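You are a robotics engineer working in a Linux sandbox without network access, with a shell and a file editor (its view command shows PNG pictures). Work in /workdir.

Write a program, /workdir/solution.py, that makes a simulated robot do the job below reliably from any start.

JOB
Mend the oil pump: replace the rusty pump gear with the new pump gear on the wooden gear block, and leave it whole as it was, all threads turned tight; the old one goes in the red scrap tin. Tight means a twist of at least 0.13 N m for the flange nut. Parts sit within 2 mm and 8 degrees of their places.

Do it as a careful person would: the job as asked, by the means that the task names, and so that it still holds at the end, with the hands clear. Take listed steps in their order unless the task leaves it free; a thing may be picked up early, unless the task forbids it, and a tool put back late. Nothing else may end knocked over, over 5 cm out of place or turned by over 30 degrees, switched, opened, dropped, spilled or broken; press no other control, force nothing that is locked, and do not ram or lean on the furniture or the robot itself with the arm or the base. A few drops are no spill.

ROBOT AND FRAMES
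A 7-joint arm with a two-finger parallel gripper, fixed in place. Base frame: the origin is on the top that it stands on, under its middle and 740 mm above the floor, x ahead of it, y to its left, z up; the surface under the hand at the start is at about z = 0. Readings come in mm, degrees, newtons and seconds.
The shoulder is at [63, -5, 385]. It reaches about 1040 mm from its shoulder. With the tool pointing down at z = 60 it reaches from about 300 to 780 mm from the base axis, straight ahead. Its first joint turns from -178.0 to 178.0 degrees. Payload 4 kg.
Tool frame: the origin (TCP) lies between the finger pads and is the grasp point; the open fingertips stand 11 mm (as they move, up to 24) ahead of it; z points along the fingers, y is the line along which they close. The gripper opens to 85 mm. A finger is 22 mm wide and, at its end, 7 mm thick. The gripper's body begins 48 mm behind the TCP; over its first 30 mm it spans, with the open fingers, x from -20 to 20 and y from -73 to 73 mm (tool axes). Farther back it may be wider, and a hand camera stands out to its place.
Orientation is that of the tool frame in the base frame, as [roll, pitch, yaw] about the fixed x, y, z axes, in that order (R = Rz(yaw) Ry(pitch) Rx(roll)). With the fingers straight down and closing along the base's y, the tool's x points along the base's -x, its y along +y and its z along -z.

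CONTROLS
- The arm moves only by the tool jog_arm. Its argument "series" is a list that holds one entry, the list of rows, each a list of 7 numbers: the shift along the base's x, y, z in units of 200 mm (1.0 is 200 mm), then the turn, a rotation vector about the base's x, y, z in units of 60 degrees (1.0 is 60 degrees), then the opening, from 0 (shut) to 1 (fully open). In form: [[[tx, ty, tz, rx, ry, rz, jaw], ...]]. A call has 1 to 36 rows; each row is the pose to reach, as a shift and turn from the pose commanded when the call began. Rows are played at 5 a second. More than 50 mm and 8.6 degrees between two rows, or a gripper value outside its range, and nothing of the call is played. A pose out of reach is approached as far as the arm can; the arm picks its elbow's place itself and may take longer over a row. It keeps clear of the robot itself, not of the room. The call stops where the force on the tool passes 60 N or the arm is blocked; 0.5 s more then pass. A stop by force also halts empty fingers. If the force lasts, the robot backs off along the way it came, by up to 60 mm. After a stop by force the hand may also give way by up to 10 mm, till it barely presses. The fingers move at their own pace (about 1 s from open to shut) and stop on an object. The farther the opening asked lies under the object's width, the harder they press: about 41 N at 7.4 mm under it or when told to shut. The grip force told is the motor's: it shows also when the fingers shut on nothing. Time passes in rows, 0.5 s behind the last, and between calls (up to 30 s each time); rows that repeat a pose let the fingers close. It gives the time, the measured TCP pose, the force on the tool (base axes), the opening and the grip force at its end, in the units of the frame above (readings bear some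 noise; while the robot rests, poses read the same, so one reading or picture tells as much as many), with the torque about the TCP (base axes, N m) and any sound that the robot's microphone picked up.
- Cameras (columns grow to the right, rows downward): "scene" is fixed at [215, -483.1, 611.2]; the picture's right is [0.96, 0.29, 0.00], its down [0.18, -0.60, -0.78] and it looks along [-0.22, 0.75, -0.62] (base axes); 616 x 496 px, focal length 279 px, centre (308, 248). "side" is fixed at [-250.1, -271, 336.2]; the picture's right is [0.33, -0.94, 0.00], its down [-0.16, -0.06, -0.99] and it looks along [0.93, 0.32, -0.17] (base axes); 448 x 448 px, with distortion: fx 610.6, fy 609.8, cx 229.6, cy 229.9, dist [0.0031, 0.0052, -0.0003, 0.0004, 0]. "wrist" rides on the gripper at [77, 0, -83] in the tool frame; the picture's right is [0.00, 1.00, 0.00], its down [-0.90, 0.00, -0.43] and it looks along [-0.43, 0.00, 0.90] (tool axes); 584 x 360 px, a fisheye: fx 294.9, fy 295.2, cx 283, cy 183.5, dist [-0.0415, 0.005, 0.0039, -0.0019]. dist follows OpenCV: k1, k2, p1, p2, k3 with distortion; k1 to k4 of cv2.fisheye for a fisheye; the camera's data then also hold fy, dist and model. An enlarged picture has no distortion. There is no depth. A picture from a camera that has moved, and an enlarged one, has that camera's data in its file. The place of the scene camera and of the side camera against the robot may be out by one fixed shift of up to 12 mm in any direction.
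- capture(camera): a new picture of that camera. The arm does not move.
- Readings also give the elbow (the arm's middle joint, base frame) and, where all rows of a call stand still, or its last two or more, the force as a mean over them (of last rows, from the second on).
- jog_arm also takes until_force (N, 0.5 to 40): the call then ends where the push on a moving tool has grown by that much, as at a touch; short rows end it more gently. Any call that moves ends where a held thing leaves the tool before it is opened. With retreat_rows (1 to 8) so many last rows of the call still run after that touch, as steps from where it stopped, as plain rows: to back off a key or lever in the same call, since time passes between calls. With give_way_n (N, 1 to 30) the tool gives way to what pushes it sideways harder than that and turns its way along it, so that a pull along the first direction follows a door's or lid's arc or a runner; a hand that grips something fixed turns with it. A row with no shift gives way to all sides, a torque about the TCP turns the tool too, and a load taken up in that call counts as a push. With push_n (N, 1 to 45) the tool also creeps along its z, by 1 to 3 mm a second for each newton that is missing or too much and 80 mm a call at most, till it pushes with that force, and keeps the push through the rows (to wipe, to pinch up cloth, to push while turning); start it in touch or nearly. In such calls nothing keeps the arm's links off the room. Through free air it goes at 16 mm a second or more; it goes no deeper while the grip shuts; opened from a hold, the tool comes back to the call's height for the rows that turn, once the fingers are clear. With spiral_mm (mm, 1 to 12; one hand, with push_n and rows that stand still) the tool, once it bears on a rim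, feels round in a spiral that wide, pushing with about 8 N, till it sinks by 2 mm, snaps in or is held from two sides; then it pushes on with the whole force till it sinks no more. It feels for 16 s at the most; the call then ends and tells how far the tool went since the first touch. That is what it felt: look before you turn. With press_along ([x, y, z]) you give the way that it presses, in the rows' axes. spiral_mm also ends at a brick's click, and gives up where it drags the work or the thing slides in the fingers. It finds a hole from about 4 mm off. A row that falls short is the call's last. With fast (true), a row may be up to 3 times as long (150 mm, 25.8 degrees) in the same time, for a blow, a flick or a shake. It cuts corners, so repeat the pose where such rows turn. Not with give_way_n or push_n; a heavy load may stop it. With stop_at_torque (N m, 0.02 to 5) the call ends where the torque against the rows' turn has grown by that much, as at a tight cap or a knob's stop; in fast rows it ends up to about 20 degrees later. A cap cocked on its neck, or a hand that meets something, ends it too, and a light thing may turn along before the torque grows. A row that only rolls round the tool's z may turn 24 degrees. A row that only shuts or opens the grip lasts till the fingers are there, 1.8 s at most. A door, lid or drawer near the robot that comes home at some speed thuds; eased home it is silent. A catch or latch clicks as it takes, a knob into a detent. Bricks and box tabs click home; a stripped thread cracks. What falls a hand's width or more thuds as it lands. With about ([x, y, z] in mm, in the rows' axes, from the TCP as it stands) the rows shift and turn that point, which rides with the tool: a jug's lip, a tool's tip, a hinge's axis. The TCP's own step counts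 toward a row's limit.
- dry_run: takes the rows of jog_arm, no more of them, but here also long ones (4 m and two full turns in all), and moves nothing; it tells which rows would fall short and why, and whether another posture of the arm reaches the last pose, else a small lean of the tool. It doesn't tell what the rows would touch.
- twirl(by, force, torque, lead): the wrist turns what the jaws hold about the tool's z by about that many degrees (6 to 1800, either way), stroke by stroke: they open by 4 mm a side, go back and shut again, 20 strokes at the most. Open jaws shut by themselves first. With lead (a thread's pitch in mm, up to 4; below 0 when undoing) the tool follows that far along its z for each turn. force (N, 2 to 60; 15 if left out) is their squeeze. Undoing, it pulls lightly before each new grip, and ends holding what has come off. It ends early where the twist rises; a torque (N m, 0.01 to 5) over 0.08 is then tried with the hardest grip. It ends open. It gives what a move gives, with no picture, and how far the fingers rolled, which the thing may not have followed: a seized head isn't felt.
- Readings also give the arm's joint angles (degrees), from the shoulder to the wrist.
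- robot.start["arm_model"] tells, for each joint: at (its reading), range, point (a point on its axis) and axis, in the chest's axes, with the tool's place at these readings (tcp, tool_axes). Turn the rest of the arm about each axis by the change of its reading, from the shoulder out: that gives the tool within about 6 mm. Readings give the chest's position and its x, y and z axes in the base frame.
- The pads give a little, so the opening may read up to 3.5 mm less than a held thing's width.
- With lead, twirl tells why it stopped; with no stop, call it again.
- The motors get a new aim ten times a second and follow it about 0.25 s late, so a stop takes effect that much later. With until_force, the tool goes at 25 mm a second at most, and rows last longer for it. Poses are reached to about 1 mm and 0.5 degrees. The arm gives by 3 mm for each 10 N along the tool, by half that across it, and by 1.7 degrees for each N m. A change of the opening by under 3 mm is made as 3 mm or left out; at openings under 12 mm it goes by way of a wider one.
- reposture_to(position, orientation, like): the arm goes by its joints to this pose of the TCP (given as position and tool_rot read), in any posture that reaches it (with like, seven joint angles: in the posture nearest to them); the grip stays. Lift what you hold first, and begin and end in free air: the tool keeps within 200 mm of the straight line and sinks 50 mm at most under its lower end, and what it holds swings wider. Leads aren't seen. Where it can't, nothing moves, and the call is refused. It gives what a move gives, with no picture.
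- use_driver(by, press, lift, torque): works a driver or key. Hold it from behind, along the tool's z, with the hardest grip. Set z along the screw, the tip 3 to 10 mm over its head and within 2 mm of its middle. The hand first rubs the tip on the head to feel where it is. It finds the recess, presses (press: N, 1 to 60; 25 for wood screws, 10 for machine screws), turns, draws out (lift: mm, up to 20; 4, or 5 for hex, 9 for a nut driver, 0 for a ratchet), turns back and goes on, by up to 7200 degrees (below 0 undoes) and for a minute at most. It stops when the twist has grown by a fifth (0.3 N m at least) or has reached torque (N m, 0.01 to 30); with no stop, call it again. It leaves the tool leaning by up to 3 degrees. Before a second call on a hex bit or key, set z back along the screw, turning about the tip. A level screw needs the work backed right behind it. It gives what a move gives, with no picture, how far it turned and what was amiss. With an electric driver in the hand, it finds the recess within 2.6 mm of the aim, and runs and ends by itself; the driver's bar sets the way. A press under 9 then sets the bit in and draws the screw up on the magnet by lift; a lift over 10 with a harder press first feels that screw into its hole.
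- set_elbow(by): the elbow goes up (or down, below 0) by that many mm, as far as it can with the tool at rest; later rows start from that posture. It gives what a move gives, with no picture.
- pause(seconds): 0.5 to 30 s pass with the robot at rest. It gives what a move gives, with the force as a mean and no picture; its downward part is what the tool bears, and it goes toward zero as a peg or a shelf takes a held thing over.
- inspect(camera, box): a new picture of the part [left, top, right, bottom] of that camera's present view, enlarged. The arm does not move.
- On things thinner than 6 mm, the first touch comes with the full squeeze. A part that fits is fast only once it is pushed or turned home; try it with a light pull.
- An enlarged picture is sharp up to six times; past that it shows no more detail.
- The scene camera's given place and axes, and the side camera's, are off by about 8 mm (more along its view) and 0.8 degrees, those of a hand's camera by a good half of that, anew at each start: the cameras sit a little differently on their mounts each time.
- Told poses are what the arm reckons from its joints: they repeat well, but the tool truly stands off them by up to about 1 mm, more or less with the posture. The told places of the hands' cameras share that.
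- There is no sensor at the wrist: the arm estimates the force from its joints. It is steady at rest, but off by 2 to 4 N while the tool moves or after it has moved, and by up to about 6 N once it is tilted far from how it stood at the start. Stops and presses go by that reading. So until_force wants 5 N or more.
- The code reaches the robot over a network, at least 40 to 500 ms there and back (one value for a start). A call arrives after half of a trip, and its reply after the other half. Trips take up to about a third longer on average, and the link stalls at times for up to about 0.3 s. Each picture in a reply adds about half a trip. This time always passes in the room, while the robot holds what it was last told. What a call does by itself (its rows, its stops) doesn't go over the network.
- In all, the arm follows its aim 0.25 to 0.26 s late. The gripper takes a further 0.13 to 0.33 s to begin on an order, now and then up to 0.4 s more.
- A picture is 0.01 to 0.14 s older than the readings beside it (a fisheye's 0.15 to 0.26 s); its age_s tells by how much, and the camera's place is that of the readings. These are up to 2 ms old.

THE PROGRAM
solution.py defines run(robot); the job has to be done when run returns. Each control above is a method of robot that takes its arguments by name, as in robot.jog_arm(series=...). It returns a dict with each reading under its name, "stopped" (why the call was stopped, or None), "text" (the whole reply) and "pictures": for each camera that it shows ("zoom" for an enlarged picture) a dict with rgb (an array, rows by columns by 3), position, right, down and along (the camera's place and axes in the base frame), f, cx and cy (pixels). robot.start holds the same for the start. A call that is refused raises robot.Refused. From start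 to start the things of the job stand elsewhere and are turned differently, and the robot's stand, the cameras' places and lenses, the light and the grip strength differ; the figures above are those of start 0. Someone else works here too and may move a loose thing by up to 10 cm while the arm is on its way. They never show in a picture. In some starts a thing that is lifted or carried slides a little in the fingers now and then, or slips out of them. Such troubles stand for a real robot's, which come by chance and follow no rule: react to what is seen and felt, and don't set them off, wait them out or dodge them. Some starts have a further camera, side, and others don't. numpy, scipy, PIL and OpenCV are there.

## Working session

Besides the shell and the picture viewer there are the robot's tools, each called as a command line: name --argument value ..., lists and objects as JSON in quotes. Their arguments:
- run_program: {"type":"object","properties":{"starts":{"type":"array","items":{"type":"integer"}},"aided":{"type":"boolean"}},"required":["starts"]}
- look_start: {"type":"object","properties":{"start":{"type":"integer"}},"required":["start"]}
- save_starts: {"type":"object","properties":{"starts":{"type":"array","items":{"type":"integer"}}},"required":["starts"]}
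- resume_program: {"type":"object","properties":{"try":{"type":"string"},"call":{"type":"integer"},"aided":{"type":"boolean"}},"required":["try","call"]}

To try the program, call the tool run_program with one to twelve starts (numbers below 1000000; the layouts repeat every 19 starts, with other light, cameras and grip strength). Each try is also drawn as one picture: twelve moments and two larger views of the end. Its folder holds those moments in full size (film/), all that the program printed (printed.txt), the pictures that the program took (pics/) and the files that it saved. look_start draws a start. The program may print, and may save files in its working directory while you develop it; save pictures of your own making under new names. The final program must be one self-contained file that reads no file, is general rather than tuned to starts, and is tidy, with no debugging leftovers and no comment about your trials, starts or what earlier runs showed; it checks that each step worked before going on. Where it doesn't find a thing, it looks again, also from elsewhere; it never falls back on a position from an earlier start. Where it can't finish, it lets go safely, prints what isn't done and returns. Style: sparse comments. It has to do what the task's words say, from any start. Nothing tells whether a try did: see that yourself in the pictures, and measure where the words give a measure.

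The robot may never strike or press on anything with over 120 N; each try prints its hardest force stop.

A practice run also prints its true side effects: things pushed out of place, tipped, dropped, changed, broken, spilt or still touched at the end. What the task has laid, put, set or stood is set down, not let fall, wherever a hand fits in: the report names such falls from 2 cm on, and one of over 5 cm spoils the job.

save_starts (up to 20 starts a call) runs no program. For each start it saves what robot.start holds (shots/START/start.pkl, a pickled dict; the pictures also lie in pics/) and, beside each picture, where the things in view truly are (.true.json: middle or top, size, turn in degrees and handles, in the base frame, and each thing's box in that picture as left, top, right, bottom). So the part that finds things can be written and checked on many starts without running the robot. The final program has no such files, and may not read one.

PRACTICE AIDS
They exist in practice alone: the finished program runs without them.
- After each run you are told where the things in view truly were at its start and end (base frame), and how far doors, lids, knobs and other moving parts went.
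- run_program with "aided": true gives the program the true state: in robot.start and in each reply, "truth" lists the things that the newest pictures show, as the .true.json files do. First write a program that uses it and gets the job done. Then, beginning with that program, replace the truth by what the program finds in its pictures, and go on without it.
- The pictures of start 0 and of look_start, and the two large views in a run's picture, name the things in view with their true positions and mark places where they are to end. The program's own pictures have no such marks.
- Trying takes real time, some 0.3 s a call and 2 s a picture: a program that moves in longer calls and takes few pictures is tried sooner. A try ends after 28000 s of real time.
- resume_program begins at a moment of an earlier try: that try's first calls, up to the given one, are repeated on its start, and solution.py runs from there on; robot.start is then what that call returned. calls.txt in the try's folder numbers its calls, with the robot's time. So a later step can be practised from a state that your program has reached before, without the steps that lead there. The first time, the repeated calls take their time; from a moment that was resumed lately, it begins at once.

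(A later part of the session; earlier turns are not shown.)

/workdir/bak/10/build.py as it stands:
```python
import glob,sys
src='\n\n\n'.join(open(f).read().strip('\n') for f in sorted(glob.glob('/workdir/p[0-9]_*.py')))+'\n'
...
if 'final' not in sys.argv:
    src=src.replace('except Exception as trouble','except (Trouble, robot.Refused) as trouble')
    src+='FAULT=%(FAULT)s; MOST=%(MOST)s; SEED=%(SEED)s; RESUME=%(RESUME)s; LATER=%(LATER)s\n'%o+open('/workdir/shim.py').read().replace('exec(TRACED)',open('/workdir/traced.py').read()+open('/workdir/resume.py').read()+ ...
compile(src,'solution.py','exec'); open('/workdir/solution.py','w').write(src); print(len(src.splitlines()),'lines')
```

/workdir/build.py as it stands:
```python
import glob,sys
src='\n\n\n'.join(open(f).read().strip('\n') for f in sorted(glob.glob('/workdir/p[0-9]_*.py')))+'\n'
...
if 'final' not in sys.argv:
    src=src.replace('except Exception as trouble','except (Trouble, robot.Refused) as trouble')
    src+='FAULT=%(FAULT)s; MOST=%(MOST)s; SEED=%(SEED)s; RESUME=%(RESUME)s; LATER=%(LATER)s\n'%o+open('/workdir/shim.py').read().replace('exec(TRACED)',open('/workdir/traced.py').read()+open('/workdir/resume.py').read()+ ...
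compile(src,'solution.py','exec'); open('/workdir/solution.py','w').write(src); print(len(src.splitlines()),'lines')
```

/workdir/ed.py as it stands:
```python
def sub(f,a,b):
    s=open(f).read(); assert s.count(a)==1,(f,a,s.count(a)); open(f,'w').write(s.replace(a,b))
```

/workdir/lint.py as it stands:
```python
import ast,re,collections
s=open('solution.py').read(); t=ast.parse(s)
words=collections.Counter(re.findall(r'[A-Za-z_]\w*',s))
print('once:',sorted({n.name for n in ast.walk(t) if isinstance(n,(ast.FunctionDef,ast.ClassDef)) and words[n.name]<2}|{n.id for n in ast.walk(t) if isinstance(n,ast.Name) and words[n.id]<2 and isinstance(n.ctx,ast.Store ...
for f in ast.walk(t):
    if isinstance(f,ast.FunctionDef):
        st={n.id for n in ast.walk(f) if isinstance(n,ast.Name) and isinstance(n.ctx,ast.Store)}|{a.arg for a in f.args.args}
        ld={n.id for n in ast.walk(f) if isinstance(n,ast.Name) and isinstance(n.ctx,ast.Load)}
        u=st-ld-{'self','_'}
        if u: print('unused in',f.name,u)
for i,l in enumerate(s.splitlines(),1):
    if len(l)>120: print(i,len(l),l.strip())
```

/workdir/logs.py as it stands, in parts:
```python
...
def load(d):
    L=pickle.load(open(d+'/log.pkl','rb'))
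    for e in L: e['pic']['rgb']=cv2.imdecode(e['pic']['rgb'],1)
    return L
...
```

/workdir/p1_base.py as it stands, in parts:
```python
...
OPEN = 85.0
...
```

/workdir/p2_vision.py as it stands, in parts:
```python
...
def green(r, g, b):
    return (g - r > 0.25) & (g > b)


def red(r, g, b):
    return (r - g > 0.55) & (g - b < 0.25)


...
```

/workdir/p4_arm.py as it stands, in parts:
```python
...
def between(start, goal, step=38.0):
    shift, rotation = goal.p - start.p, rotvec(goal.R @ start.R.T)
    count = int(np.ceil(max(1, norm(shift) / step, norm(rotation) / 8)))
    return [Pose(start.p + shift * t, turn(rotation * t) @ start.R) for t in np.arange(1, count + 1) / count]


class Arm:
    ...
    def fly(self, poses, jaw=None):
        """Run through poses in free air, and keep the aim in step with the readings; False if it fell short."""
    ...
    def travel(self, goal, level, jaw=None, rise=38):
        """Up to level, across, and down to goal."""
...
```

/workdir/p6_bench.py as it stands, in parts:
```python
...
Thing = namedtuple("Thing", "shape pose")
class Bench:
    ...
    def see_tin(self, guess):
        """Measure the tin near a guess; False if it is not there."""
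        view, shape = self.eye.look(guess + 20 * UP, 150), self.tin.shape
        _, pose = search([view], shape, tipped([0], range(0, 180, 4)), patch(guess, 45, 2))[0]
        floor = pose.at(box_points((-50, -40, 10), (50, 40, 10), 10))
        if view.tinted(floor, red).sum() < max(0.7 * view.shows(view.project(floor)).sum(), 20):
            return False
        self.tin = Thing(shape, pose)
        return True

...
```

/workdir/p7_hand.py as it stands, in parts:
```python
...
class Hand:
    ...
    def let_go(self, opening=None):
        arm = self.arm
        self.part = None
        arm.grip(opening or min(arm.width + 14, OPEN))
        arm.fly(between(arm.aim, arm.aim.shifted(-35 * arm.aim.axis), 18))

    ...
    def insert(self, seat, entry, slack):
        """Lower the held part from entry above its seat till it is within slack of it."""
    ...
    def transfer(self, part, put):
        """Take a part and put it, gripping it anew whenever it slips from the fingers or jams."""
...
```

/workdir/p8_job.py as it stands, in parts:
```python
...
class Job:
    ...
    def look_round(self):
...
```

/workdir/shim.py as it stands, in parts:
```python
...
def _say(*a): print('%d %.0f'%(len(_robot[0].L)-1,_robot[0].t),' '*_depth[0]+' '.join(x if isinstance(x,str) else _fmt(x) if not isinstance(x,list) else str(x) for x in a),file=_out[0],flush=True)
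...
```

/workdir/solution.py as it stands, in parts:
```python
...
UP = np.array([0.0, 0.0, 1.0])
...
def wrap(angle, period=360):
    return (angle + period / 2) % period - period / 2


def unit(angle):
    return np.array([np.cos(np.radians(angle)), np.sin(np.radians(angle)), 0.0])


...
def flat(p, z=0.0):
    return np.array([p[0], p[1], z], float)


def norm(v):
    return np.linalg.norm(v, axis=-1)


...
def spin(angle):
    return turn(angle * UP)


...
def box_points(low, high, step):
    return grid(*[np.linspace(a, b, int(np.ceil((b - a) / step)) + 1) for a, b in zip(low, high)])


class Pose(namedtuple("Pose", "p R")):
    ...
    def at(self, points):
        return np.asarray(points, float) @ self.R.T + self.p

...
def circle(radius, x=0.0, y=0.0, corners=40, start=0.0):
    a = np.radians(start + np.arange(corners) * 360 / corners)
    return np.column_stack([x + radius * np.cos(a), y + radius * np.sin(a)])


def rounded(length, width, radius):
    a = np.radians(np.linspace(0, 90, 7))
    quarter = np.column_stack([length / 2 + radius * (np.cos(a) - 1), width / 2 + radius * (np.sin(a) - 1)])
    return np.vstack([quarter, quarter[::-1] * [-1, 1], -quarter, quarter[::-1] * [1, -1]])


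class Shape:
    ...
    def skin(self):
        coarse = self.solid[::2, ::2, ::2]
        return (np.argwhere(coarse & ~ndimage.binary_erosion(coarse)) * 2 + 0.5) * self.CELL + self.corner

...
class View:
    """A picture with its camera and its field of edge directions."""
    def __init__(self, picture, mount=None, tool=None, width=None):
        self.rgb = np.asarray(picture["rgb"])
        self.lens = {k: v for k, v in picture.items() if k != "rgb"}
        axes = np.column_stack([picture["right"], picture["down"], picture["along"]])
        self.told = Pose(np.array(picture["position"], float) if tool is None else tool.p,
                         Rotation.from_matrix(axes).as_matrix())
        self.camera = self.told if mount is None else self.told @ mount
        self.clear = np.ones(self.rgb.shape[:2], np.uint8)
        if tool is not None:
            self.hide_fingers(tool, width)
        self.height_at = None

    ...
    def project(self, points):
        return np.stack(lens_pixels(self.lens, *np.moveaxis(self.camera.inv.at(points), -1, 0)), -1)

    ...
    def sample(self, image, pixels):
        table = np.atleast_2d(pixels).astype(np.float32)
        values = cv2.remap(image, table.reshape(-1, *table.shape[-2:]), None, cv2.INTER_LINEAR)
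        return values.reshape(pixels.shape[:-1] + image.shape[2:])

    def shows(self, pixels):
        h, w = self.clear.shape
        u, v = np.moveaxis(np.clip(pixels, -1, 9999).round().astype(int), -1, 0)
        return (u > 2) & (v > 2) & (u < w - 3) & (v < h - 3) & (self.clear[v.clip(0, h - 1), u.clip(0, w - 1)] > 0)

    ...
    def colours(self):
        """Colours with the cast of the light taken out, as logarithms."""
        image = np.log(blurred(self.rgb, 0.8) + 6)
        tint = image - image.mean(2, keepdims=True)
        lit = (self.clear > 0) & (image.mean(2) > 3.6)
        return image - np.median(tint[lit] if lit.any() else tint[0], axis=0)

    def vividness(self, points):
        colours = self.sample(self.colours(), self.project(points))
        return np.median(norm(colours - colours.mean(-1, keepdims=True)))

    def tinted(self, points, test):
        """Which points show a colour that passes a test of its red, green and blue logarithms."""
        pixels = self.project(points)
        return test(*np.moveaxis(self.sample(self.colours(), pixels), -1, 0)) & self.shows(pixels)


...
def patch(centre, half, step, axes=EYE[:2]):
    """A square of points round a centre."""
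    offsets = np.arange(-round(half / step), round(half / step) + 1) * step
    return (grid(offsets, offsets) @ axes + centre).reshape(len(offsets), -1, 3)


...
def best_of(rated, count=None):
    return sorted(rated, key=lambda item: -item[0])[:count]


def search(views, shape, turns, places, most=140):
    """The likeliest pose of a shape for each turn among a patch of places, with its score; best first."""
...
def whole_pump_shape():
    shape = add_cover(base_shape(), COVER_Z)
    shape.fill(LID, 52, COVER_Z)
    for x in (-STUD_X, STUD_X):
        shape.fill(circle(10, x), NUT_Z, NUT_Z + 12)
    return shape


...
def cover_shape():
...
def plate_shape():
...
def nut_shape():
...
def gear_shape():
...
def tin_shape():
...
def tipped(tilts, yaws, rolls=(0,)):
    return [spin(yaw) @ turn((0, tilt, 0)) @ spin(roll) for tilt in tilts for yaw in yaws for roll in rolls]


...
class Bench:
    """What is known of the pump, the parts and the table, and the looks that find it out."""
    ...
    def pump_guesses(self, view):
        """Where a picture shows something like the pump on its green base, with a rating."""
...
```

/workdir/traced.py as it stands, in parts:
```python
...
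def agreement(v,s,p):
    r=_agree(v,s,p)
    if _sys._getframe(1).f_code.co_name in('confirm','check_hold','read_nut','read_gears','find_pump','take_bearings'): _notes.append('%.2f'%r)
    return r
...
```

View /workdir/v/a.png

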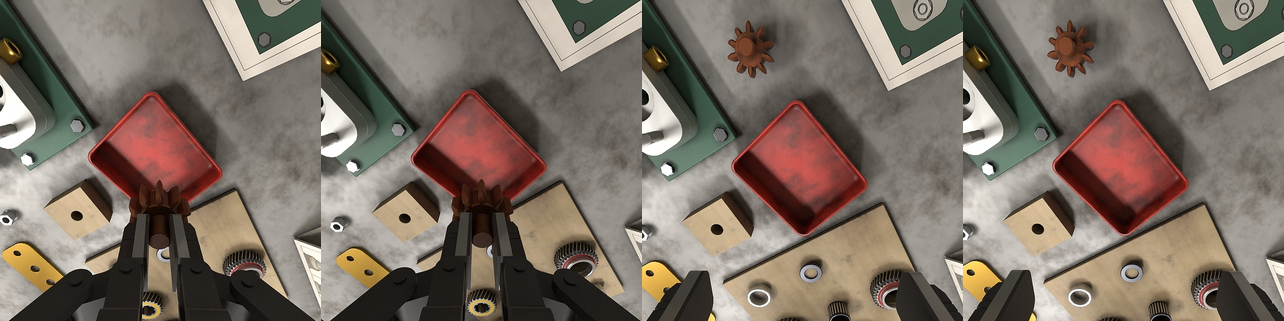

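```bash
cd /workdir && cat > t40.py <<'E'
import json,sys,numpy as np
from PIL import Image
import solution as S
from solution import *
P='runs/040_start121/pics/'
tin=tin_shape()
for n in (213,224,277,293,285,302):
    j=json.load(open(P+'%03d_zoom.json'%n)); j['rgb']=np.array(Image.open(P+'%03d_zoom.png'%n).convert('RGB'))
    v=View(j)
    sc,pose=search([v],tin,tipped([0],range(0,180,4)),patch(np.array([332,469,0.]),45,2))[0]
    floor=pose.at(box_points((-50,-40,10),(50,40,10),10))
    c=v.sample(v.colours(),v.project(floor))
    rim=pose.at(np.c_[rounded(117,97,8),np.full(28,35)])
    print(n,round(sc,2),pose.p.round(),round(pose.yaw),'red share',v.tinted(floor,red).mean().round(2),'r-g pct',np.percentile(c[:,0]-c[:,1],[10,30,50,90]).round(2),'agree',round(agreement([v],tin,pose),2))
E
python t40.py; cat logs.py | head -40; grep -n "see_tin\|red)" p?_*.py traced.py
```

```text
213 0.63 [336. 463.   0.] 100 red share 0.67 r-g pct [0.51 0.56 0.64 0.94] agree 0.62
224 0.1 [346. 511.   0.] 144 red share 0.02 r-g pct [0.   0.   0.   0.04] agree 0.13
277 0.61 [336. 465.   0.] 100 red share 0.69 r-g pct [0.49 0.57 0.63 0.87] agree 0.59
293 0.63 [336. 465.   0.] 100 red share 0.71 r-g pct [0.47 0.58 0.63 0.91] agree 0.6
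285 0.82 [336. 463.   0.] 100 red share 0.85 r-g pct [0.53 0.61 0.66 0.91] agree 0.8
302 0.83 [336. 465.   0.] 100 red share 0.85 r-g pct [0.52 0.61 0.67 0.89] agree 0.8
import pickle,cv2,numpy as np
def load(d):
    L=pickle.load(open(d+'/log.pkl','rb'))
    for e in L: e['pic']['rgb']=cv2.imdecode(e['pic']['rgb'],1)
    return L
def sheet(ims,out,n=4,size=440,labels=None):
    T=[]
    for i,im in enumerate(ims):
        if im.dtype!=np.uint8: im=np.clip(im,0,255).astype(np.uint8)
        if im.ndim==2: im=np.dstack([im]*3)
        k=size/max(im.shape[:2]); im=cv2.resize(im,None,fx=k,fy=k,interpolation=cv2.INTER_AREA)
        if labels: cv2.putText(im,str(labels[i]),(3,14),0,.5,(255,0,255),1)
        T.append(im)
    h=max(t.shape[0] for t in T); w=max(t.shape[1] for t in T)
    M=np.zeros((h*((len(T)+n-1)//n),w*min(n,len(T)),3),np.uint8)
    for i,t in enumerate(T): M[i//n*h:i//n*h+t.shape[0],i%n*w:i%n*w+t.shape[1]]=t
    cv2.imwrite(out,M[...,::-1])
p6_bench.py:125:    def see_tin(self, guess):
p6_bench.py:130:        if view.tinted(floor, red).sum() < max(0.7 * view.shows(view.project(floor)).sum(), 20):
p6_bench.py:139:            if self.see_tin(guess):
p8_job.py:159:        if not (bench.see_tin(bench.tin.pose.p) and hand.set_down(Pose(bench.tin.pose.p + 32 * UP, spin(yaw)))):
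traced.py:26:_after(Bench,'see_tin',lambda s,r,g:(r,s.tin.pose))
```

```bash
cd /workdir; python - <<'E'
import json,glob
t=json.load(open(sorted(glob.glob('shots/7/pics/*.true.json'))[0]))
print(type(t), (t[:2] if isinstance(t,list) else list(t.items())[:2]))
E
ls runs | sed 's/_start.*//' | uniq -c | awk '{printf "%s:%s ",$2,$1}'; nproc; free -g | head -2; du -sh runs; cat traced.py | head -70
```

```text
<class 'dict'> [('time_s', 0.0), ('things', [{'name': 'pump gear', 'centre': [149.0, 574.0, 28.0], 'size': [42.0, 40.0, 56.0], 'yaw': 116.0, 'tilt': 0, 'foot_top_z': [0.0, 56.0], 'box': [271, 273, 287, 291]}, {'name': 'brass wear plate', 'centre': [240.0, 630.0, 55.0], 'size': [140.0, 56.0, 5.0], 'yaw': -90.0, 'tilt': 0, 'foot_top_z': [52.0, 57.0], 'box': [291, 293, 347, 322]}, {'name': 'pump cover', 'centre': [240.0, 630.0, 69.0], 'size': [140.0, 56.0, 22.0], 'yaw': -90.0, 'tilt': 0, 'foot_top_z': [57.0, 80.0], 'box': [287, 272, 349, 321]}, {'name': 'flange nut', 'centre': [240.0, 686.0, 82.0], 'size': [21.0, 21.0, 12.0], 'yaw': -90.0, 'tilt': 0, 'foot_top_z': [76.0, 88.0], 'box': [335, 276, 344, 286]}, {'name': 'flange nut', 'centre': [240.0, 574.0, 82.0], 'size': [21.0, 21.0, 12.0], 'yaw': -90.0, 'tilt': 0, 'foot_top_z': [76.0, 88.0], 'box': [291, 301, 301, 312]}, {'name': 'scrap', 'top': [332.0, 469.0, 4.0], 'size': [114.0, 94.0], 'yaw': -78.0}, {'name': 'wooden gear block', 'centre': [210.0, 460.0, 13.0], 'size': [60.0, 60.0, 26.0], 'yaw': -90.0, 'tilt': 0, 'foot_top_z': [0.0, 26.0], 'box': [230, 310, 266, 349]}, {'name': 'distance sleeve', 'centre': [190.0, 340.0, 15.0], 'size': [34.0, 34.0, 12.0], 'yaw': 20.0, 'tilt': 0, 'foot_top_z': [9.0, 21.0], 'box': [185, 342, 203, 359]}, {'name': 'black lock washer', 'centre': [275.0, 340.0, 19.0], 'size': [31.0, 31.0,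 3.0], 'yaw': 53.0, 'tilt': 0, 'foot_top_z': [17.0, 20.0], 'box': [199, 380, 214, 397]}, {'name': 'red scrap tin', 'centre': [332.0, 469.0, 18.0], 'size': [120.0, 100.0, 35.0], 'yaw': -78.0, 'tilt': 0, 'foot_top_z': [0.0, 35.0], 'box': [238, 340, 311, 423]}, {'name': 'yellow-ringed gear', 'centre': [190.0, 255.0, 18.0], 'size': [47.0, 47.0, 17.0], 'yaw': 9.0, 'tilt': 0, 'foot_top_z': [9.0, 26.0], 'box': [139, 359, 168, 386]}, {'name': 'needle bearing', 'centre': [275.0, 255.0, 22.0], 'size': [31.0, 31.0, 26.0], 'yaw': -79.0, 'tilt': 0, 'foot_top_z': [9.0, 35.0], 'box': [152, 404, 175, 425]}, {'name': 'left gear board', 'centre': [275.0, 255.0, 9.0], 'size': [250.0, 250.0, 17.0], 'yaw': -90.0, 'tilt': 0, 'foot_top_z': [0.0, 17.0], 'box': [90, 326, 251, 496]}])]
016:6 017:2 018:8 019:1 020:8 021:2 022:12 023:8 024:1 025:8 026:1 027:8 028:8 029:8 030:1 031:1 032:8 033:1 034:1 035:1 036:1 037:1 038:8 039:8 040:8 2
               total        used        free      shared  buff/cache   available
Mem:               3           0           3           0           0           3
8.4G	runs
for n in ('calibrate',): _wrap(globals(),n,False)
_agree=agreement
def agreement(v,s,p):
    r=_agree(v,s,p)
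    if _sys._getframe(1).f_code.co_name in('confirm','check_hold','read_nut','read_gears','find_pump','take_bearings'): _notes.append('%.2f'%r)
    return r
_notes=[]
_rate=Bench.rate
def _r2(s,*a):
    r=_rate(s,*a); _notes[:]=['%.2f'%max([r[0]]+[float(x) for x in _notes])]; return r
Bench.rate=_r2
def _tr(part):
    L=_robot[0].L; key={'flange nut':'flange nut','pump cover':'pump cover','wear plate':'wear plate'}.get(part.name,'rusty' if 'rusty' in part.name else 'pump gear')
    for e in L[::-1]:
        if e[2].get('pictures'):
            c=[t for t in e[2].get('truth') or [] if key in t['name'] and (key!='pump gear' or 'rusty' not in t['name'])]
            if part.pose is not None: c.sort(key=lambda t:norm(np.array(t['centre'])-part.pose.p))
            return ' '.join('true(%d %d %d y%d l%d)'%(*t['centre'],t['yaw'],t['tilt']) for t in c[:1 if part.sure else 2])
def _after(owner,name,what):
    f=getattr(owner,name)
    def _h(s,*a,**k):
        _notes.clear(); r=f(s,*a,**k); _say(name,*what(s,r,*a),*_notes); return r
    setattr(owner,name,_h)
_after(Bench,'examine',lambda s,r,p,g:(g,r,p.pose,_tr(p)))
_after(Bench,'guesses',lambda s,r,p,sv,sp,t:(len(sp),len(t),*sum([[a,b] for a,b in r[:3]],[])))
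_after(Bench,'see_tin',lambda s,r,g:(r,s.tin.pose))
_after(Hand,'confirm',lambda s,r,p:(r,p.pose,_tr(p)))
_after(Hand,'check_hold',lambda s,r:(s.held.p,'lean',lean(-s.held.axis),'yaw',s.held.yaw))
_after(Hand,'choose_grip',lambda s,r,p,f:(p.pose@r[0].tool,r[0].true,'w%.0f'%r[0].width,'o%.0f'%r[1]) if r else (r,))
_after(Job,'read_nut',lambda s,r,p:(r,p.pose,_tr(p)))
_after(Job,'read_gears',lambda s,r:sum([list(x) for x in r],[]))
for n in ('find_pump','hunt'): _wrap(Bench,n,n=='hunt')
_after(Bench,'tiles',lambda s,r,p,z:(p,z))
_after(Bench,'map_table',lambda s,r,l:(len(s.table.looks),int((ndimage.distance_transform_edt(s.table.floor)*(np.abs(s.arm.radius(s.table.cells)-480)<185)>65).sum())))
for n in ('transfer','right','insert','lose','drag','straighten'): _wrap(Hand,n,True)
_wrap(Hand,'set_down',False)
for n in ('undo_nut','do_up_nut'): _wrap(Job,n,True)


_play=Arm.play; _rng=[None,0]
def _faulty(s,poses,jaw=None,**g):
    if _rng[0] is None: _rng[0]=np.random.default_rng(int(abs(s.robot.start['pictures']['scene']['rgb'].astype(int).sum()))+SEED)
    names=[f.name for f in _tb.extract_stack()]
    if FAULT and s.held_width and 'carry' in names and len(poses)>3 and _rng[1]<MOST:
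        job=[f for f in _frames() if isinstance(f,Hand)][0]
        if _rng[0].random()<FAULT.get(type(job.part).__name__,0):
            k=int(_rng[0].integers(1,min(len(poses),33))); w=s.held_width; s.held_width=None; _rng[1]+=1
            P=(poses+poses[-1:]*3)[:k+2]; _play(s,P,[0]*(k-1)+[min(w+16,85)]*3); _say('  FAULT row',k,'of',len(poses),P[k]); raise Slipped
    return _play(s,poses,jaw,**g)
def _frames():
    f=_sys._getframe()
    while f: yield f.f_locals.get('self'); f=f.f_back
Arm.play=_faulty
```

```bash
cd /workdir && cat > t41.py <<'E'
"""colour margins of the tin's floor and the pump's base over logged pictures"""
import json,sys,glob,pickle,os,numpy as np
from PIL import Image
from solution import *
def truth(l):
    T={}
    for f in glob.glob('shots/%d/pics/*.true.json'%l):
        for o in json.load(open(f))['things']: T[o['name']]=o
    return T
TR={l:truth(l) for l in range(19)}
tin=tin_shape(); seen=set(); out=[]
for d in sorted(glob.glob('runs/0*_start*'))[::-1]:
    s=int(d.split('start')[1])
    if s in seen: continue
    files=sorted(glob.glob(d+'/pics/*_zoom.json'))
    if len(files)<30: continue
    seen.add(s); T=TR[s%19]
    if 'scrap' not in T: print('no tin',s); continue
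    c=flat(T['scrap']['top']); rows=[]
    for f in files:
        j=json.load(open(f))
        p=np.array(j['position'])
        if p[2]>350 or norm(flat(p-c))>140: continue
        R=np.column_stack([j['right'],j['down'],j['along']]); q=(c+20*UP-p)@R
        if np.hypot(q[0],q[1])/q[2]>0.25 or j['f']>700: continue
        j['rgb']=np.array(Image.open(f[:-4]+'png').convert('RGB')); v=View(j)
        sc,pose=search([v],tin,tipped([0],T['scrap']['yaw']+np.arange(-4,5,4)),patch(c,20,2))[0]
        floor=pose.at(box_points((-50,-40,10),(50,40,10),10))
        if v.shows(v.project(floor)).mean()<0.9: continue
        col=v.sample(v.colours(),v.project(floor)); rg=col[:,0]-col[:,1]; gb=col[:,1]-col[:,2]
        rows.append((sc,np.percentile(rg,30),np.percentile(gb,70),np.percentile(gb/np.maximum(rg,.01),70),v.tinted(floor,red).mean()))
        out.append((s,f,sc,col))
    if rows:
        rows=np.array(rows); ok=rows[rows[:,0]>0.3]
        if len(ok): print(s,len(rows),'score %.2f rg30 %.2f gb70 %.2f ratio %.2f share %.2f'%(rows[:,0].min(),ok[:,1].min(),ok[:,2].max(),ok[:,3].max(),ok[:,4].min()),flush=True)
pickle.dump(out,open('v/tin.pkl','wb'))
E
time python t41.py > v/t41.txt; sort -k6,6n v/t41.txt | head -16; echo; sort -k4,4n v/t41.txt | head -6; echo; sort -k10,10nr v/t41.txt | head -4; wc -l v/t41.txt
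```

```text
42 5 score 0.61 rg30 0.55 gb70 0.04 ratio 0.05 share 0.65
64 6 score 0.62 rg30 0.55 gb70 0.03 ratio 0.04 share 0.60
0 2 score 0.63 rg30 0.56 gb70 0.01 ratio 0.02 share 0.70
108 4 score 0.60 rg30 0.56 gb70 0.03 ratio 0.04 share 0.68
114 2 score 0.64 rg30 0.56 gb70 0.02 ratio 0.02 share 0.75
121 8 score 0.64 rg30 0.56 gb70 0.02 ratio 0.02 share 0.66
39 6 score 0.61 rg30 0.56 gb70 0.05 ratio 0.07 share 0.68
58 2 score 0.59 rg30 0.56 gb70 0.02 ratio 0.03 share 0.69
61 5 score 0.62 rg30 0.56 gb70 0.04 ratio 0.05 share 0.70
7 3 score 0.62 rg30 0.56 gb70 0.03 ratio 0.04 share 0.72
1 2 score 0.50 rg30 0.57 gb70 0.02 ratio 0.03 share 0.70
102 2 score 0.64 rg30 0.57 gb70 0.02 ratio 0.02 share 0.71
15 2 score 0.51 rg30 0.57 gb70 0.07 ratio 0.08 share 0.70
4 2 score 0.61 rg30 0.57 gb70 0.02 ratio 0.03 share 0.75
40 2 score 0.58 rg30 0.57 gb70 0.02 ratio 0.03 share 0.70
43 2 score 0.66 rg30 0.57 gb70 0.02 ratio 0.02 share 0.72

112 2 score 0.43 rg30 0.68 gb70 0.06 ratio 0.07 share 0.85
74 2 score 0.44 rg30 0.69 gb70 0.06 ratio 0.07 share 0.88
1 2 score 0.50 rg30 0.57 gb70 0.02 ratio 0.03 share 0.70
15 2 score 0.51 rg30 0.57 gb70 0.07 ratio 0.08 share 0.70
18 2 score 0.51 rg30 0.61 gb70 0.08 ratio 0.11 share 0.70
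107 2 score 0.52 rg30 0.69 gb70 0.07 ratio 0.07 share 0.83

18 2 score 0.51 rg30 0.61 gb70 0.08 ratio 0.11 share 0.70
53 2 score 0.53 rg30 0.58 gb70 0.09 ratio 0.10 share 0.75
118 3 score 0.56 rg30 0.58 gb70 0.07 ratio 0.09 share 0.74
47 2 score 0.53 rg30 0.60 gb70 0.09 ratio 0.09 share 0.80
86 v/t41.txt
real	0m24.196s
user	0m23.429s
sys	0m0.726s
```

```bash
cd /workdir && cat > t42.py <<'E'
import glob,re,numpy as np,collections
V=collections.defaultdict(list)
for f in sorted(glob.glob('runs/0*_start*/trace.txt')):
    r=int(f[5:8])
    if r<22: continue
    tag=f[5:-10]; part=None; ng=0
    for l in open(f):
        l=l.replace('np.float64','').replace('np.float32','')
        m=re.search(r'(transfer|hunt) (flange nut|pump cover|wear plate|new gear|rusty gear)',l)
        if m: part=m.group(2)
        nums=[float(x) for x in re.findall(r'(?<![\w.(\[])-?\d+\.\d\d(?![\d])',re.sub(r'[PT]\([^)]*\)|true\([^)]*\)|\[[^]]*\]','',l))]
        if ' read_gears ' in l and len(nums)>=4:
            ng+=1
            V['gears score %d'%min(ng,2)].append((min(nums[0],nums[2]),tag))
            if ng==1: V['brown-grey'].append((abs(nums[1]-nums[3]),tag))
        if ' read_nut True' in l and nums: V['read_nut'].append((nums[-1],tag))
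        if ' read_nut False' in l and nums: V['read_nut False'].append((-max(nums),tag))
        if ' confirm True' in l and nums: V['confirm '+str(part)].append((nums[-1],tag))
        if ' examine ' in l and ' True ' in l and nums: V['examine '+str(part)].append((nums[-1],tag))
for k,v in sorted(V.items()):
    v.sort(); a=np.array([x for x,_ in v]); print(k,len(a),'median %.2f'%np.median(a),v[:4])
E
python t42.py; sed -n 1,12p runs/038_start100/trace.txt | cut -c1-200
```

```text
brown-grey 69 median 0.80 [(0.75, '022_start47'), (0.76, '022_start53'), (0.76, '027_start64'), (0.76, '028_start72')]
confirm flange nut 167 median 0.66 [(0.34, '028_start70'), (0.51, '029_start73'), (0.52, '025_start43'), (0.55, '023_start46')]
confirm new gear 101 median 0.50 [(0.34, '025_start55'), (0.34, '025_start55'), (0.35, '025_start55'), (0.37, '022_start54')]
confirm pump cover 165 median 0.80 [(0.45, '028_start73'), (0.47, '023_start43'), (0.48, '023_start43'), (0.64, '023_start49')]
confirm rusty gear 90 median 0.55 [(0.31, '028_start71'), (0.36, '028_start71'), (0.37, '028_start68'), (0.39, '025_start56')]
confirm wear plate 219 median 0.80 [(0.54, '029_start75'), (0.61, '028_start68'), (0.62, '023_start50'), (0.63, '025_start50')]
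examine flange nut 66 median 0.64 [(0.49, '028_start70'), (0.5, '027_start61'), (0.5, '027_start61'), (0.5, '027_start61')]
examine new gear 101 median 0.47 [(0.4, '023_start55'), (0.41, '027_start66'), (0.41, '028_start73'), (0.41, '029_start73')]
examine pump cover 98 median 0.77 [(0.52, '029_start73'), (0.54, '023_start43'), (0.54, '023_start43'), (0.57, '023_start43')]
examine rusty gear 18 median 0.48 [(0.43, '023_start50'), (0.43, '025_start55'), (0.43, '028_start71'), (0.44, '025_start55')]
examine wear plate 177 median 0.79 [(0.49, '035_start80'), (0.51, '035_start80'), (0.51, '035_start80'), (0.58, '029_start75')]
gears score 1 69 median 0.59 [(0.41, '028_start68'), (0.43, '028_start74'), (0.43, '029_start74'), (0.44, '023_start50')]
gears score 2 66 median 0.65 [(0.5, '022_start51'), (0.51, '028_start68'), (0.53, '023_start49'), (0.53, '023_start50')]
read_nut 409 median 0.62 [(0.47, '027_start66'), (0.48, '029_start79'), (0.49, '028_start68'), (0.5, '025_start55')]
read_nut False 3 median -0.16 [(-0.17, '028_start67'), (-0.16, '025_start53'), (-0.15, '025_start53')]
3 9 find_pump  -> P(546.8 200.2 0.0 y45.2 l0) cpu3
18 21 tiles [546.8, 200.2, 0.0] 330.00
29 37 calibrate  -> [P(544.4 205.4 -0.0 y45.0 l0) P(-3.4 -33.3 -109.0 y0.0 l1)] 
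44 54 tiles [293.4, 181.4, 0.0] 330.00
46 62 see_tin True P(484.4 22.4 0.0 y44.0 l0)
46 62 map_table 6 30014
46 62 guesses 5 60 0.42 P(508.1 281.3 27.3 y22.4 l1) 0.13 P(178.1 -210.7 15.2 y-125.2 l93) 0.06 P(723.0 200.4 22.0 y-114.8 l93) 0.42
46 62 undo_nut flange nut
48 74  read_nut True P(584.0 245.0 76.7 y45.6 l0)  0.62
89 192  transfer flange nut method
93 198      ! jog_arm touch  [544.8, 365.5, 29.3] w 17.00 F [1.7, -0.4, 1.4] 
95 201   set_down P(544.4 365.4 0.0 y45.6 l0) 9 -> True 
```

```bash
cd /workdir && cat > t43.py <<'E'
import glob,re,pickle,numpy as np,collections,cv2
from solution import *
SH={'flange nut':nut_shape(),'pump cover':cover_shape(),'wear plate':plate_shape(),'new gear':gear_shape(),'rusty gear':gear_shape()}
V=collections.defaultdict(list); G=[]
for f in sorted(glob.glob('runs/0*_start*/trace.txt')):
    r=int(f[5:8])
    if r<22: continue
    tag=f[5:-10]; part=None
    try: L=pickle.load(open(f[:-9]+'log.pkl','rb'))
    except Exception: continue
    def view(i):
        p=dict(list(L[i][2]['pictures'].values())[0]); p['rgb']=cv2.imdecode(p['rgb'],1); return View(p)
    for l in open(f):
        m=re.search(r'(transfer|hunt) (flange nut|pump cover|wear plate|new gear|rusty gear)',l)
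        if m: part=m.group(2)
        m=re.search(r'^(\d+) .*examine .* True P\((\S+) (\S+) (\S+) y(\S+) l(\d+)\)',l)
        if m and int(m.group(6))<3 and part:
            i=int(m.group(1)); ids=[k for k in range(max(i-6,0),min(i+1,len(L))) if L[k][2].get('pictures') and 'zoom' in L[k][2]['pictures']][-2:]
            pose=Pose(np.array([float(m.group(k)) for k in (2,3,4)]),spin(float(m.group(5))))
            vs=[]
            for k in ids:
                v=view(k); p=search([v],SH[part],[pose.R],patch(pose.p,10,1))[0][1]
                vs.append(round(float(v.vividness(p.at(SH[part].skin[::20]))),2))
            if vs: V[part].append((-min(vs) if part in('flange nut','pump cover','new gear') else max(vs),tag,i))
        m=re.search(r'^(\d+) .*find_pump  -> P\((\S+) (\S+) (\S+) y(\S+) l',l)
        if m:
            i=int(m.group(1)); k=[k for k in range(i+1) if L[k][2].get('pictures')][-1]; v=view(k)
            pose=Pose(np.array([float(m.group(k)) for k in (2,3,4)]),spin(float(m.group(5))))
            c=v.sample(v.colours(),v.project(pose.at(np.c_[circle(1)*(86,44),np.full(40,10)])))
            G.append((round(float(np.percentile(c[:,1]-c[:,0],60)),2),round(float(np.percentile(c[:,1]-c[:,2],60)),2),tag))
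for k,v in V.items(): v.sort(); print(k,len(v),v[len(v)//2][0],v[:5])
G.sort(); print('green',G[:4],G[len(G)//2], sorted(G,key=lambda g:g[1])[:4])
E
time python t43.py
```

```text
rusty gear 9 0.62 [(0.28, '022_start53', 204), (0.29, '029_start73', 249), (0.58, '022_start39', 255), (0.6, '022_start39', 187), (0.62, '025_start55', 236)]
new gear 72 -0.02 [(-0.02, '022_start39', 272), (-0.02, '022_start40', 215), (-0.02, '022_start51', 205), (-0.02, '022_start51', 265), (-0.02, '022_start51', 313)]
wear plate 122 0.77 [(0.71, '025_start56', 170), (0.73, '022_start47', 217), (0.74, '025_start53', 169), (0.75, '022_start53', 269), (0.75, '023_start42', 268)]
pump cover 77 -0.01 [(-0.02, '032_start80', 386), (-0.02, '035_start80', 780), (-0.02, '036_start80', 376), (-0.01, '022_start39', 318), (-0.01, '022_start40', 261)]
flange nut 39 -0.01 [(-0.19, '025_start53', 389), (-0.03, '028_start67', 305), (-0.02, '028_start67', 262), (-0.02, '029_start73', 444), (-0.01, '022_start40', 97)]
green [(0.25, 0.09, '028_start61'), (0.25, 0.1, '032_start80'), (0.25, 0.1, '035_start80'), (0.25, 0.1, '036_start80')] (0.28, 0.11, '037_start76') [(0.25, 0.09, '028_start61'), (0.26, 0.09, '027_start61'), (0.27, 0.09, '032_start81'), (0.27, 0.09, '033_start81')]
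real	0m58.467s
user	0m55.770s
sys	0m1.961s
```

```bash
cd /workdir && ls runs/040_start121/pics | head -8 | tr '\n' ' '; cat > t44.py <<'E'
import json,sys,glob,pickle,time,numpy as np
from PIL import Image
import solution as S
from solution import *
def truth(l):
    T={}
    for f in glob.glob('shots/%d/pics/*.true.json'%l):
        for o in json.load(open(f))['things']: T[o['name']]=o
    return T
TR={l:truth(l) for l in range(19)}
class A:
    hub=np.array([60.,0,0])
    def stretch(s,p): return np.abs(norm(p[...,:2]-s.hub[:2])-480)
class B: arm=A(); whole=whole_pump_shape()
tests={'old':lambda r,g,b:(g-r>0.25)&(g>b),'new':lambda r,g,b:(g-r>0.16)&(g>b)}
seen=set()
for d in sorted(glob.glob('runs/0*_start*'))[::-1]:
    s=int(d.split('start')[1])
    if s in seen or s%2!=int(sys.argv[1]): continue
    fs=glob.glob(d+'/pics/000_scene.json')+glob.glob(d+'/pics/000_wrist.json')
    if len(fs)<2: continue
    seen.add(s); c=flat(TR[s%19]['pump cover']['centre']) if 'pump cover' in TR[s%19] else None
    if c is None: continue
    vs=[]
    for f in fs:
        j=json.load(open(f)); j['rgb']=np.array(Image.open(f[:-4]+'png').convert('RGB')); vs.append(View(j))
    o=[s]
    for k,t in tests.items():
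        S.green=t; t0=time.time()
        g=best_of(sum([Bench.pump_guesses(B,v) for v in vs],[]))
        hit=[i for i,(sc,p) in enumerate(g) if norm(flat(p.p)-c)<45]
        wrong=[sc for sc,p in g if norm(flat(p.p)-c)>100]
        o+=[k,len(g),hit[0] if hit else -1,'%.2f'%(g[hit[0]][0] if hit else 0),'%.2f'%max(wrong,default=0),'%.0fs'%(time.time()-t0)]
    print(*o,flush=True)
E
(python t44.py 0 > v/g0.txt & python t44.py 1 > v/g1.txt; wait); cat v/g0.txt v/g1.txt | sort -k5,5n | head -14; echo; cat v/g0.txt v/g1.txt | sort -k11,11n | head -8; echo;  cat v/g0.txt v/g1.txt | awk '{n++; a+=($4==0); b+=($10==0); c+=$5-$6; d+=$11-$12; e+=$3; f+=$9} END {print n,a,b,c/n,d/n,e/n,f/n}'
```

```text
000_scene.json 000_scene.png 000_side.json 000_side.png 000_wrist.json 000_wrist.png 001_wrist.json 001_wrist.png 15 old 9 1 0.46 0.30 1s new 14 1 0.52 0.30 2s
6 old 14 0 0.50 0.30 2s new 14 0 0.55 0.31 3s
75 old 18 2 0.51 0.42 2s new 26 2 0.70 0.50 4s
39 old 16 0 0.58 0.38 2s new 21 0 0.61 0.42 3s
83 old 18 0 0.60 0.56 2s new 24 1 0.60 0.61 3s
116 old 12 0 0.61 0.33 2s new 15 0 0.64 0.33 2s
59 old 14 0 0.61 0.31 2s new 15 0 0.62 0.33 2s
84 old 12 0 0.63 0.54 1s new 19 0 0.67 0.65 2s
57 old 21 0 0.64 0.42 2s new 25 0 0.66 0.43 3s
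82 old 20 0 0.64 0.47 2s new 25 0 0.64 0.50 3s
103 old 14 2 0.65 0.67 2s new 20 2 0.67 0.70 2s
54 old 16 0 0.65 0.41 2s new 21 0 0.66 0.42 3s
63 old 21 0 0.65 0.42 3s new 24 0 0.67 0.44 3s
78 old 17 0 0.65 0.39 3s new 18 0 0.65 0.42 3s

15 old 9 1 0.46 0.30 1s new 14 1 0.52 0.30 2s
6 old 14 0 0.50 0.30 2s new 14 0 0.55 0.31 3s
83 old 18 0 0.60 0.56 2s new 24 1 0.60 0.61 3s
39 old 16 0 0.58 0.38 2s new 21 0 0.61 0.42 3s
59 old 14 0 0.61 0.31 2s new 15 0 0.62 0.33 2s
116 old 12 0 0.61 0.33 2s new 15 0 0.64 0.33 2s
82 old 20 0 0.64 0.47 2s new 25 0 0.64 0.50 3s
78 old 17 0 0.65 0.39 3s new 18 0 0.65 0.42 3s

87 84 83 0.297931 0.271609 16.2644 20.2989
```

```bash
cd /workdir && python - <<'E'
from ed import sub
sub('p2_vision.py','''    return (g - r > 0.25) & (g > b)''','''    return (g - r > 0.19) & (g > b)''')
sub('p2_vision.py','''def red(r, g, b):
    return (r - g > 0.55) & (g - b < 0.25)''','''def red(r, g, b):
    """Red by its hue, however much glare pales it."""
    return (r - g > 0.3) & (g - b < 0.35 * (r - g))''')
E
python build.py final; cat > t45.py <<'E'
import pickle,json,numpy as np,glob
from PIL import Image
from solution import *
out=pickle.load(open('v/tin.pkl','rb'))
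sh=sorted((round(float(red(*c.T).mean()),2),round(sc,2),s,f[5:]) for s,f,sc,c in out)
print(len(sh),sh[:6])
def truth(l):
    for f in glob.glob('shots/%d/pics/*.true.json'%l):
        for o in json.load(open(f))['things']:
            if o['name']=='scrap': return o
tin=tin_shape(); rng=np.random.default_rng(0); R=[]
for s,f,sc,c in out[::2]:
    j=json.load(open(f)); j['rgb']=np.array(Image.open(f[:-4]+'png').convert('RGB')); v=View(j)
    t=truth(s%19); c0=flat(t['top'])
    _,ref=search([v],tin,tipped([0],range(0,180,4)),patch(c0,20,2))[0]
    g=ref.p+rng.uniform(50,100)*unit(rng.uniform(0,360))
    sc2,pose=search([v],tin,tipped([0],range(0,180,4)),patch(g,45,2))[0]
    floor=pose.at(box_points((-50,-40,10),(50,40,10),10))
    R.append((round(norm(pose.p-ref.p)),round(sc2,2),round(v.tinted(floor,red).sum()/max(v.shows(v.project(floor)).sum(),1),2),round(sc,2)))
R=np.array(R); w=R[R[:,0]>8]
print(len(R),len(w)); print(w[np.argsort(-w[:,2])][:14]); print(np.percentile(w[:,1],[50,90,99,100]))
E
python t45.py
```

```text
1785 lines
203 [(0.71, np.float64(0.51), 18, '020_start18/pics/244_zoom.json'), (0.85, np.float64(0.56), 41, '025_start41/pics/279_zoom.json'), (0.85, np.float64(0.86), 39, '022_start39/pics/252_zoom.json'), (0.86, np.float64(0.59), 115, '039_start115/pics/214_zoom.json'), (0.86, np.float64(0.83), 56, '025_start56/pics/232_zoom.json'), (0.87, np.float64(0.43), 112, '039_start112/pics/228_zoom.json')]
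102 91
[[14.    0.41  0.96  0.78]
 [13.    0.48  0.94  0.78]
 [22.    0.3   0.94  0.83]
 [12.    0.39  0.93  0.64]
 [12.    0.51  0.91  0.85]
 [13.    0.46  0.91  0.81]
 [11.    0.52  0.91  0.83]
 [16.    0.54  0.91  0.82]
 [14.    0.49  0.91  0.82]
 [27.    0.44  0.9   0.81]
 [12.    0.32  0.9   0.61]
 [20.    0.4   0.89  0.59]
 [18.    0.45  0.89  0.61]
 [17.    0.34  0.88  0.61]]
[0.34  0.49  0.545 0.59 ]
```

```bash
cd /workdir && python - <<'E'
from ed import sub
sub('p6_bench.py','''        _, pose = search([view], shape, tipped([0], range(0, 180, 4)), patch(guess, 45, 2))[0]
        floor = pose.at(box_points((-50, -40, 10), (50, 40, 10), 10))
        if view.tinted(floor, red).sum() < max(0.7 * view.shows(view.project(floor)).sum(), 20):
''','''        cells = patch(guess + 20 * UP, 150, 5)
        cells = cells[view.tinted(cells, red)]
        if len(cells) < 100:
            return False
        score, pose = search([view], shape, tipped([0], range(0, 180, 4)), patch(flat(np.median(cells, 0)), 40, 2))[0]
        floor = pose.at(box_points((-50, -40, 10), (50, 40, 10), 10))
        if score < 0.25 or view.tinted(floor, red).sum() < max(0.55 * view.shows(view.project(floor)).sum(), 20):
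''')
E
python build.py final; python lint.py; cat > t46.py <<'E'
import pickle,json,numpy as np,glob
from PIL import Image
from solution import *
out=pickle.load(open('v/tin.pkl','rb'))
def truth(l):
    for f in glob.glob('shots/%d/pics/*.true.json'%l):
        for o in json.load(open(f))['things']:
            if o['name']=='scrap': return o
rng=np.random.default_rng(0); R=[]
class B: pass
for s,f,sc,c in out:
    j=json.load(open(f)); j['rgb']=np.array(Image.open(f[:-4]+'png').convert('RGB')); v=View(j)
    b=B(); b.eye=B(); b.eye.look=lambda *a:v; b.tin=Thing(TIN:=globals().get('TIN') or tin_shape(),None)
    t=truth(s%19); c0=flat(t['top'])
    ok=Bench.see_tin(b,c0+rng.uniform(0,100)*unit(rng.uniform(0,360)))
    R.append((ok,round(norm(b.tin.pose.p-c0)) if ok else -1,round(wrap(b.tin.pose.yaw-t['yaw'],180)) if ok else 0,f[5:]))
print(len(R),sum(r[0] for r in R)); print([r for r in R if not r[0] or r[1]>12 or abs(r[2])>4])
E
time python t46.py
```

```text
1789 lines
once: ['__matmul__', 'run']
203 203
[(True, 18, -89, '016_start1/pics/241_zoom.json')]
real	1m33.882s
user	2m59.119s
sys	0m0.373s
```

```bash
cd /workdir && mkdir -p bak/11 && cp p?_*.py bak/11/; cat build.py; cat shim.py; sed -n 1,12p tt.sh
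```

```text
import glob,sys
src='\n\n\n'.join(open(f).read().strip('\n') for f in sorted(glob.glob('/workdir/p[0-9]_*.py')))+'\n'
o=dict(FAULT='{}',MOST='5',SEED='0',EXTRA='',RESUME='[]',LATER='0'); o.update(a.split('=',1) for a in sys.argv[1:] if '=' in a)
if 'final' not in sys.argv:
    src=src.replace('except Exception as trouble','except (Trouble, robot.Refused) as trouble')
    src+='FAULT=%(FAULT)s; MOST=%(MOST)s; SEED=%(SEED)s; RESUME=%(RESUME)s; LATER=%(LATER)s\n'%o+open('/workdir/shim.py').read().replace('exec(TRACED)',open('/workdir/traced.py').read()+open('/workdir/resume.py').read()+(open(o['EXTRA']).read() if o['EXTRA'] else ''))
compile(src,'solution.py','exec'); open('/workdir/solution.py','w').write(src); print(len(src.splitlines()),'lines')


# ======== development shim
import pickle as _pk, sys as _sys, time as _time, traceback as _tb
def _fmt(x):
    if isinstance(x,Pose):
        if x.R[2,2]<-0.3 and abs(x.p[2])<1000 and not getattr(x,'part',0): t,y=tilt_and_yaw(x.R); return 'T(%.1f %.1f %.1f y%.0f l%.0f)'%(*x.p,y,norm(t))
        return 'P(%.1f %.1f %.1f y%.1f l%.0f)'%(*x.p,x.yaw,lean(x.axis))
    if isinstance(x,(float,np.floating)): return '%.2f'%x
    if isinstance(x,np.ndarray): return str(x.round(1).tolist()) if x.size<5 else 'arr'
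    if isinstance(x,(list,tuple)): return '['+' '.join(map(_fmt,x))+']' if len(x)<5 else 'list%d'%len(x)
    if hasattr(x,'name'): return x.name
    return str(x) if isinstance(x,(int,str,bool,np.bool_,np.integer,type(None))) else type(x).__name__
class _Log:
    def __init__(s,robot): s.r=robot; s.start=robot.start; s.Refused=robot.Refused; s.L=[s.pack('start',{},robot.start)]; s.t=0; s.truth=robot.start.get('truth')
    def pack(s,name,kw,r):
        r=dict(r)
        if r.get('pictures'): r['pictures']={k:dict(v,rgb=cv2.imencode('.png',v['rgb'])[1]) for k,v in r['pictures'].items()}
        return (name,kw,r,[f.name for f in _tb.extract_stack()[:-2] if f.name[0] not in '_<'][-6:])
    def __getattr__(s,name):
        def _f(**kw):
            r=getattr(s.r,name)(**kw); s.L.append(s.pack(name,kw,r)); s.t=r.get('time',s.t)
            if r.get('stopped') or r.get('heard') or name=='twirl' or 'spiral_mm' in kw:
                _say('  !',name,str(r.get('stopped')).split(';')[0].split(': ',1)[-1].replace('the force on the tool changed by as much as was asked','touch')[:70].replace('touch for','touch'),r.get('heard') or '',r.get('position'),'w',r.get('width'),'F',r.get('wrist_force'),[(k,v) for k,v in r.items() if k not in _STD and not k.startswith(('joints allow','stopped in'))] or '')
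            return r
        return _f
_STD=('stopped','text','time','position','tool_rot','wrist_force','mean force','torque','width','grasp_force','joint angles','elbow','chest position','chest axes','truth','pictures','heard')
_depth=[0]; _out=[None]; _robot=[None]
def _say(*a): print('%d %.0f'%(len(_robot[0].L)-1,_robot[0].t),' '*_depth[0]+' '.join(x if isinstance(x,str) else _fmt(x) if not isinstance(x,list) else str(x) for x in a),file=_out[0],flush=True)
def _wrap(owner,name,enter):
    f=owner[name] if isinstance(owner,dict) else getattr(owner,name); k=0 if isinstance(owner,dict) else 1
    def _g(*a,**kw):
        args=' '.join(_fmt(x) for x in a[k:]) if k else ''
        if enter: _say(name,args)
        _depth[0]+=1; t=_time.process_time()
        try: r=f(*a,**kw)
        except Exception as e: _depth[0]-=1; _say(name,'raised',repr(e)); raise
        _depth[0]-=1; t=_time.process_time()-t
        if not enter or r is not None: _say(name,'' if enter else args,'->',_fmt(r),'cpu%.0f'%t if t>3 else '')
        return r
    if isinstance(owner,dict): owner[name]=_g
    else: setattr(owner,name,_g)
exec(TRACED)
_run=run
def run(robot,out='trace.txt'):
    _out[0]=open(out,'w') if out else _sys.stdout; log=_robot[0]=_Log(_Hybrid(robot) if RESUME else robot)
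    try: _run(log)
    except Exception: _tb.print_exc(file=_out[0]); print('EXCEPTION')
    finally:
        if out: _pk.dump(log.L,open('log.pkl','wb')); _out[0].flush()
#!/bin/bash
# tt.sh run first_call [last_call]
awk -v a=${2:-0} -v b=${3:-99999} '($1+0>=a && $1+0<=b) || $1 !~ /^[0-9]+$/' runs/$1/trace.txt | grep -v -E "${X:-^$}" | sed -E -e 's/^([0-9]+) [0-9]+ /\1 /' -e 's/\.0\b//g' -e 's/ method//' -e 's/, / /g' -e 's/ +$//' -e 's/ jog_arm//' -e 's/  +/  /g' -e 's/ F \[[^]]*\]//' -e 's/ w ([0-9]+\.[0-9])0/ w\1/' -e "s/\[\('the tool went since the first touch'/went/" | cut -c1-${W:-200}
```

```bash
cd /workdir && cat > blockexp.py <<'E'

_job_run=run
def run(robot):
    job=Job(robot); start=job.arm.pose; job.look_round()
    block=[t for e in robot.L for t in e[2].get('truth') or [] if t['name']=='wooden gear block'][-1]['centre']
    def put(gear):
        yaw=(job.arm.aim@job.hand.held).yaw
        job.hand.insert(Pose(flat(block,36),spin(yaw)),44,5); job.hand.let_go()
    job.hand.transfer(job.new,put)
    job.arm.travel(start,330,OPEN); job.arm.fly(between(job.arm.aim,start))
    _say('==== PRELUDE DONE',start,job.arm.pose)
    _job_run(robot)
E
python build.py EXTRA=blockexp.py
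```

```text
1934 lines
```

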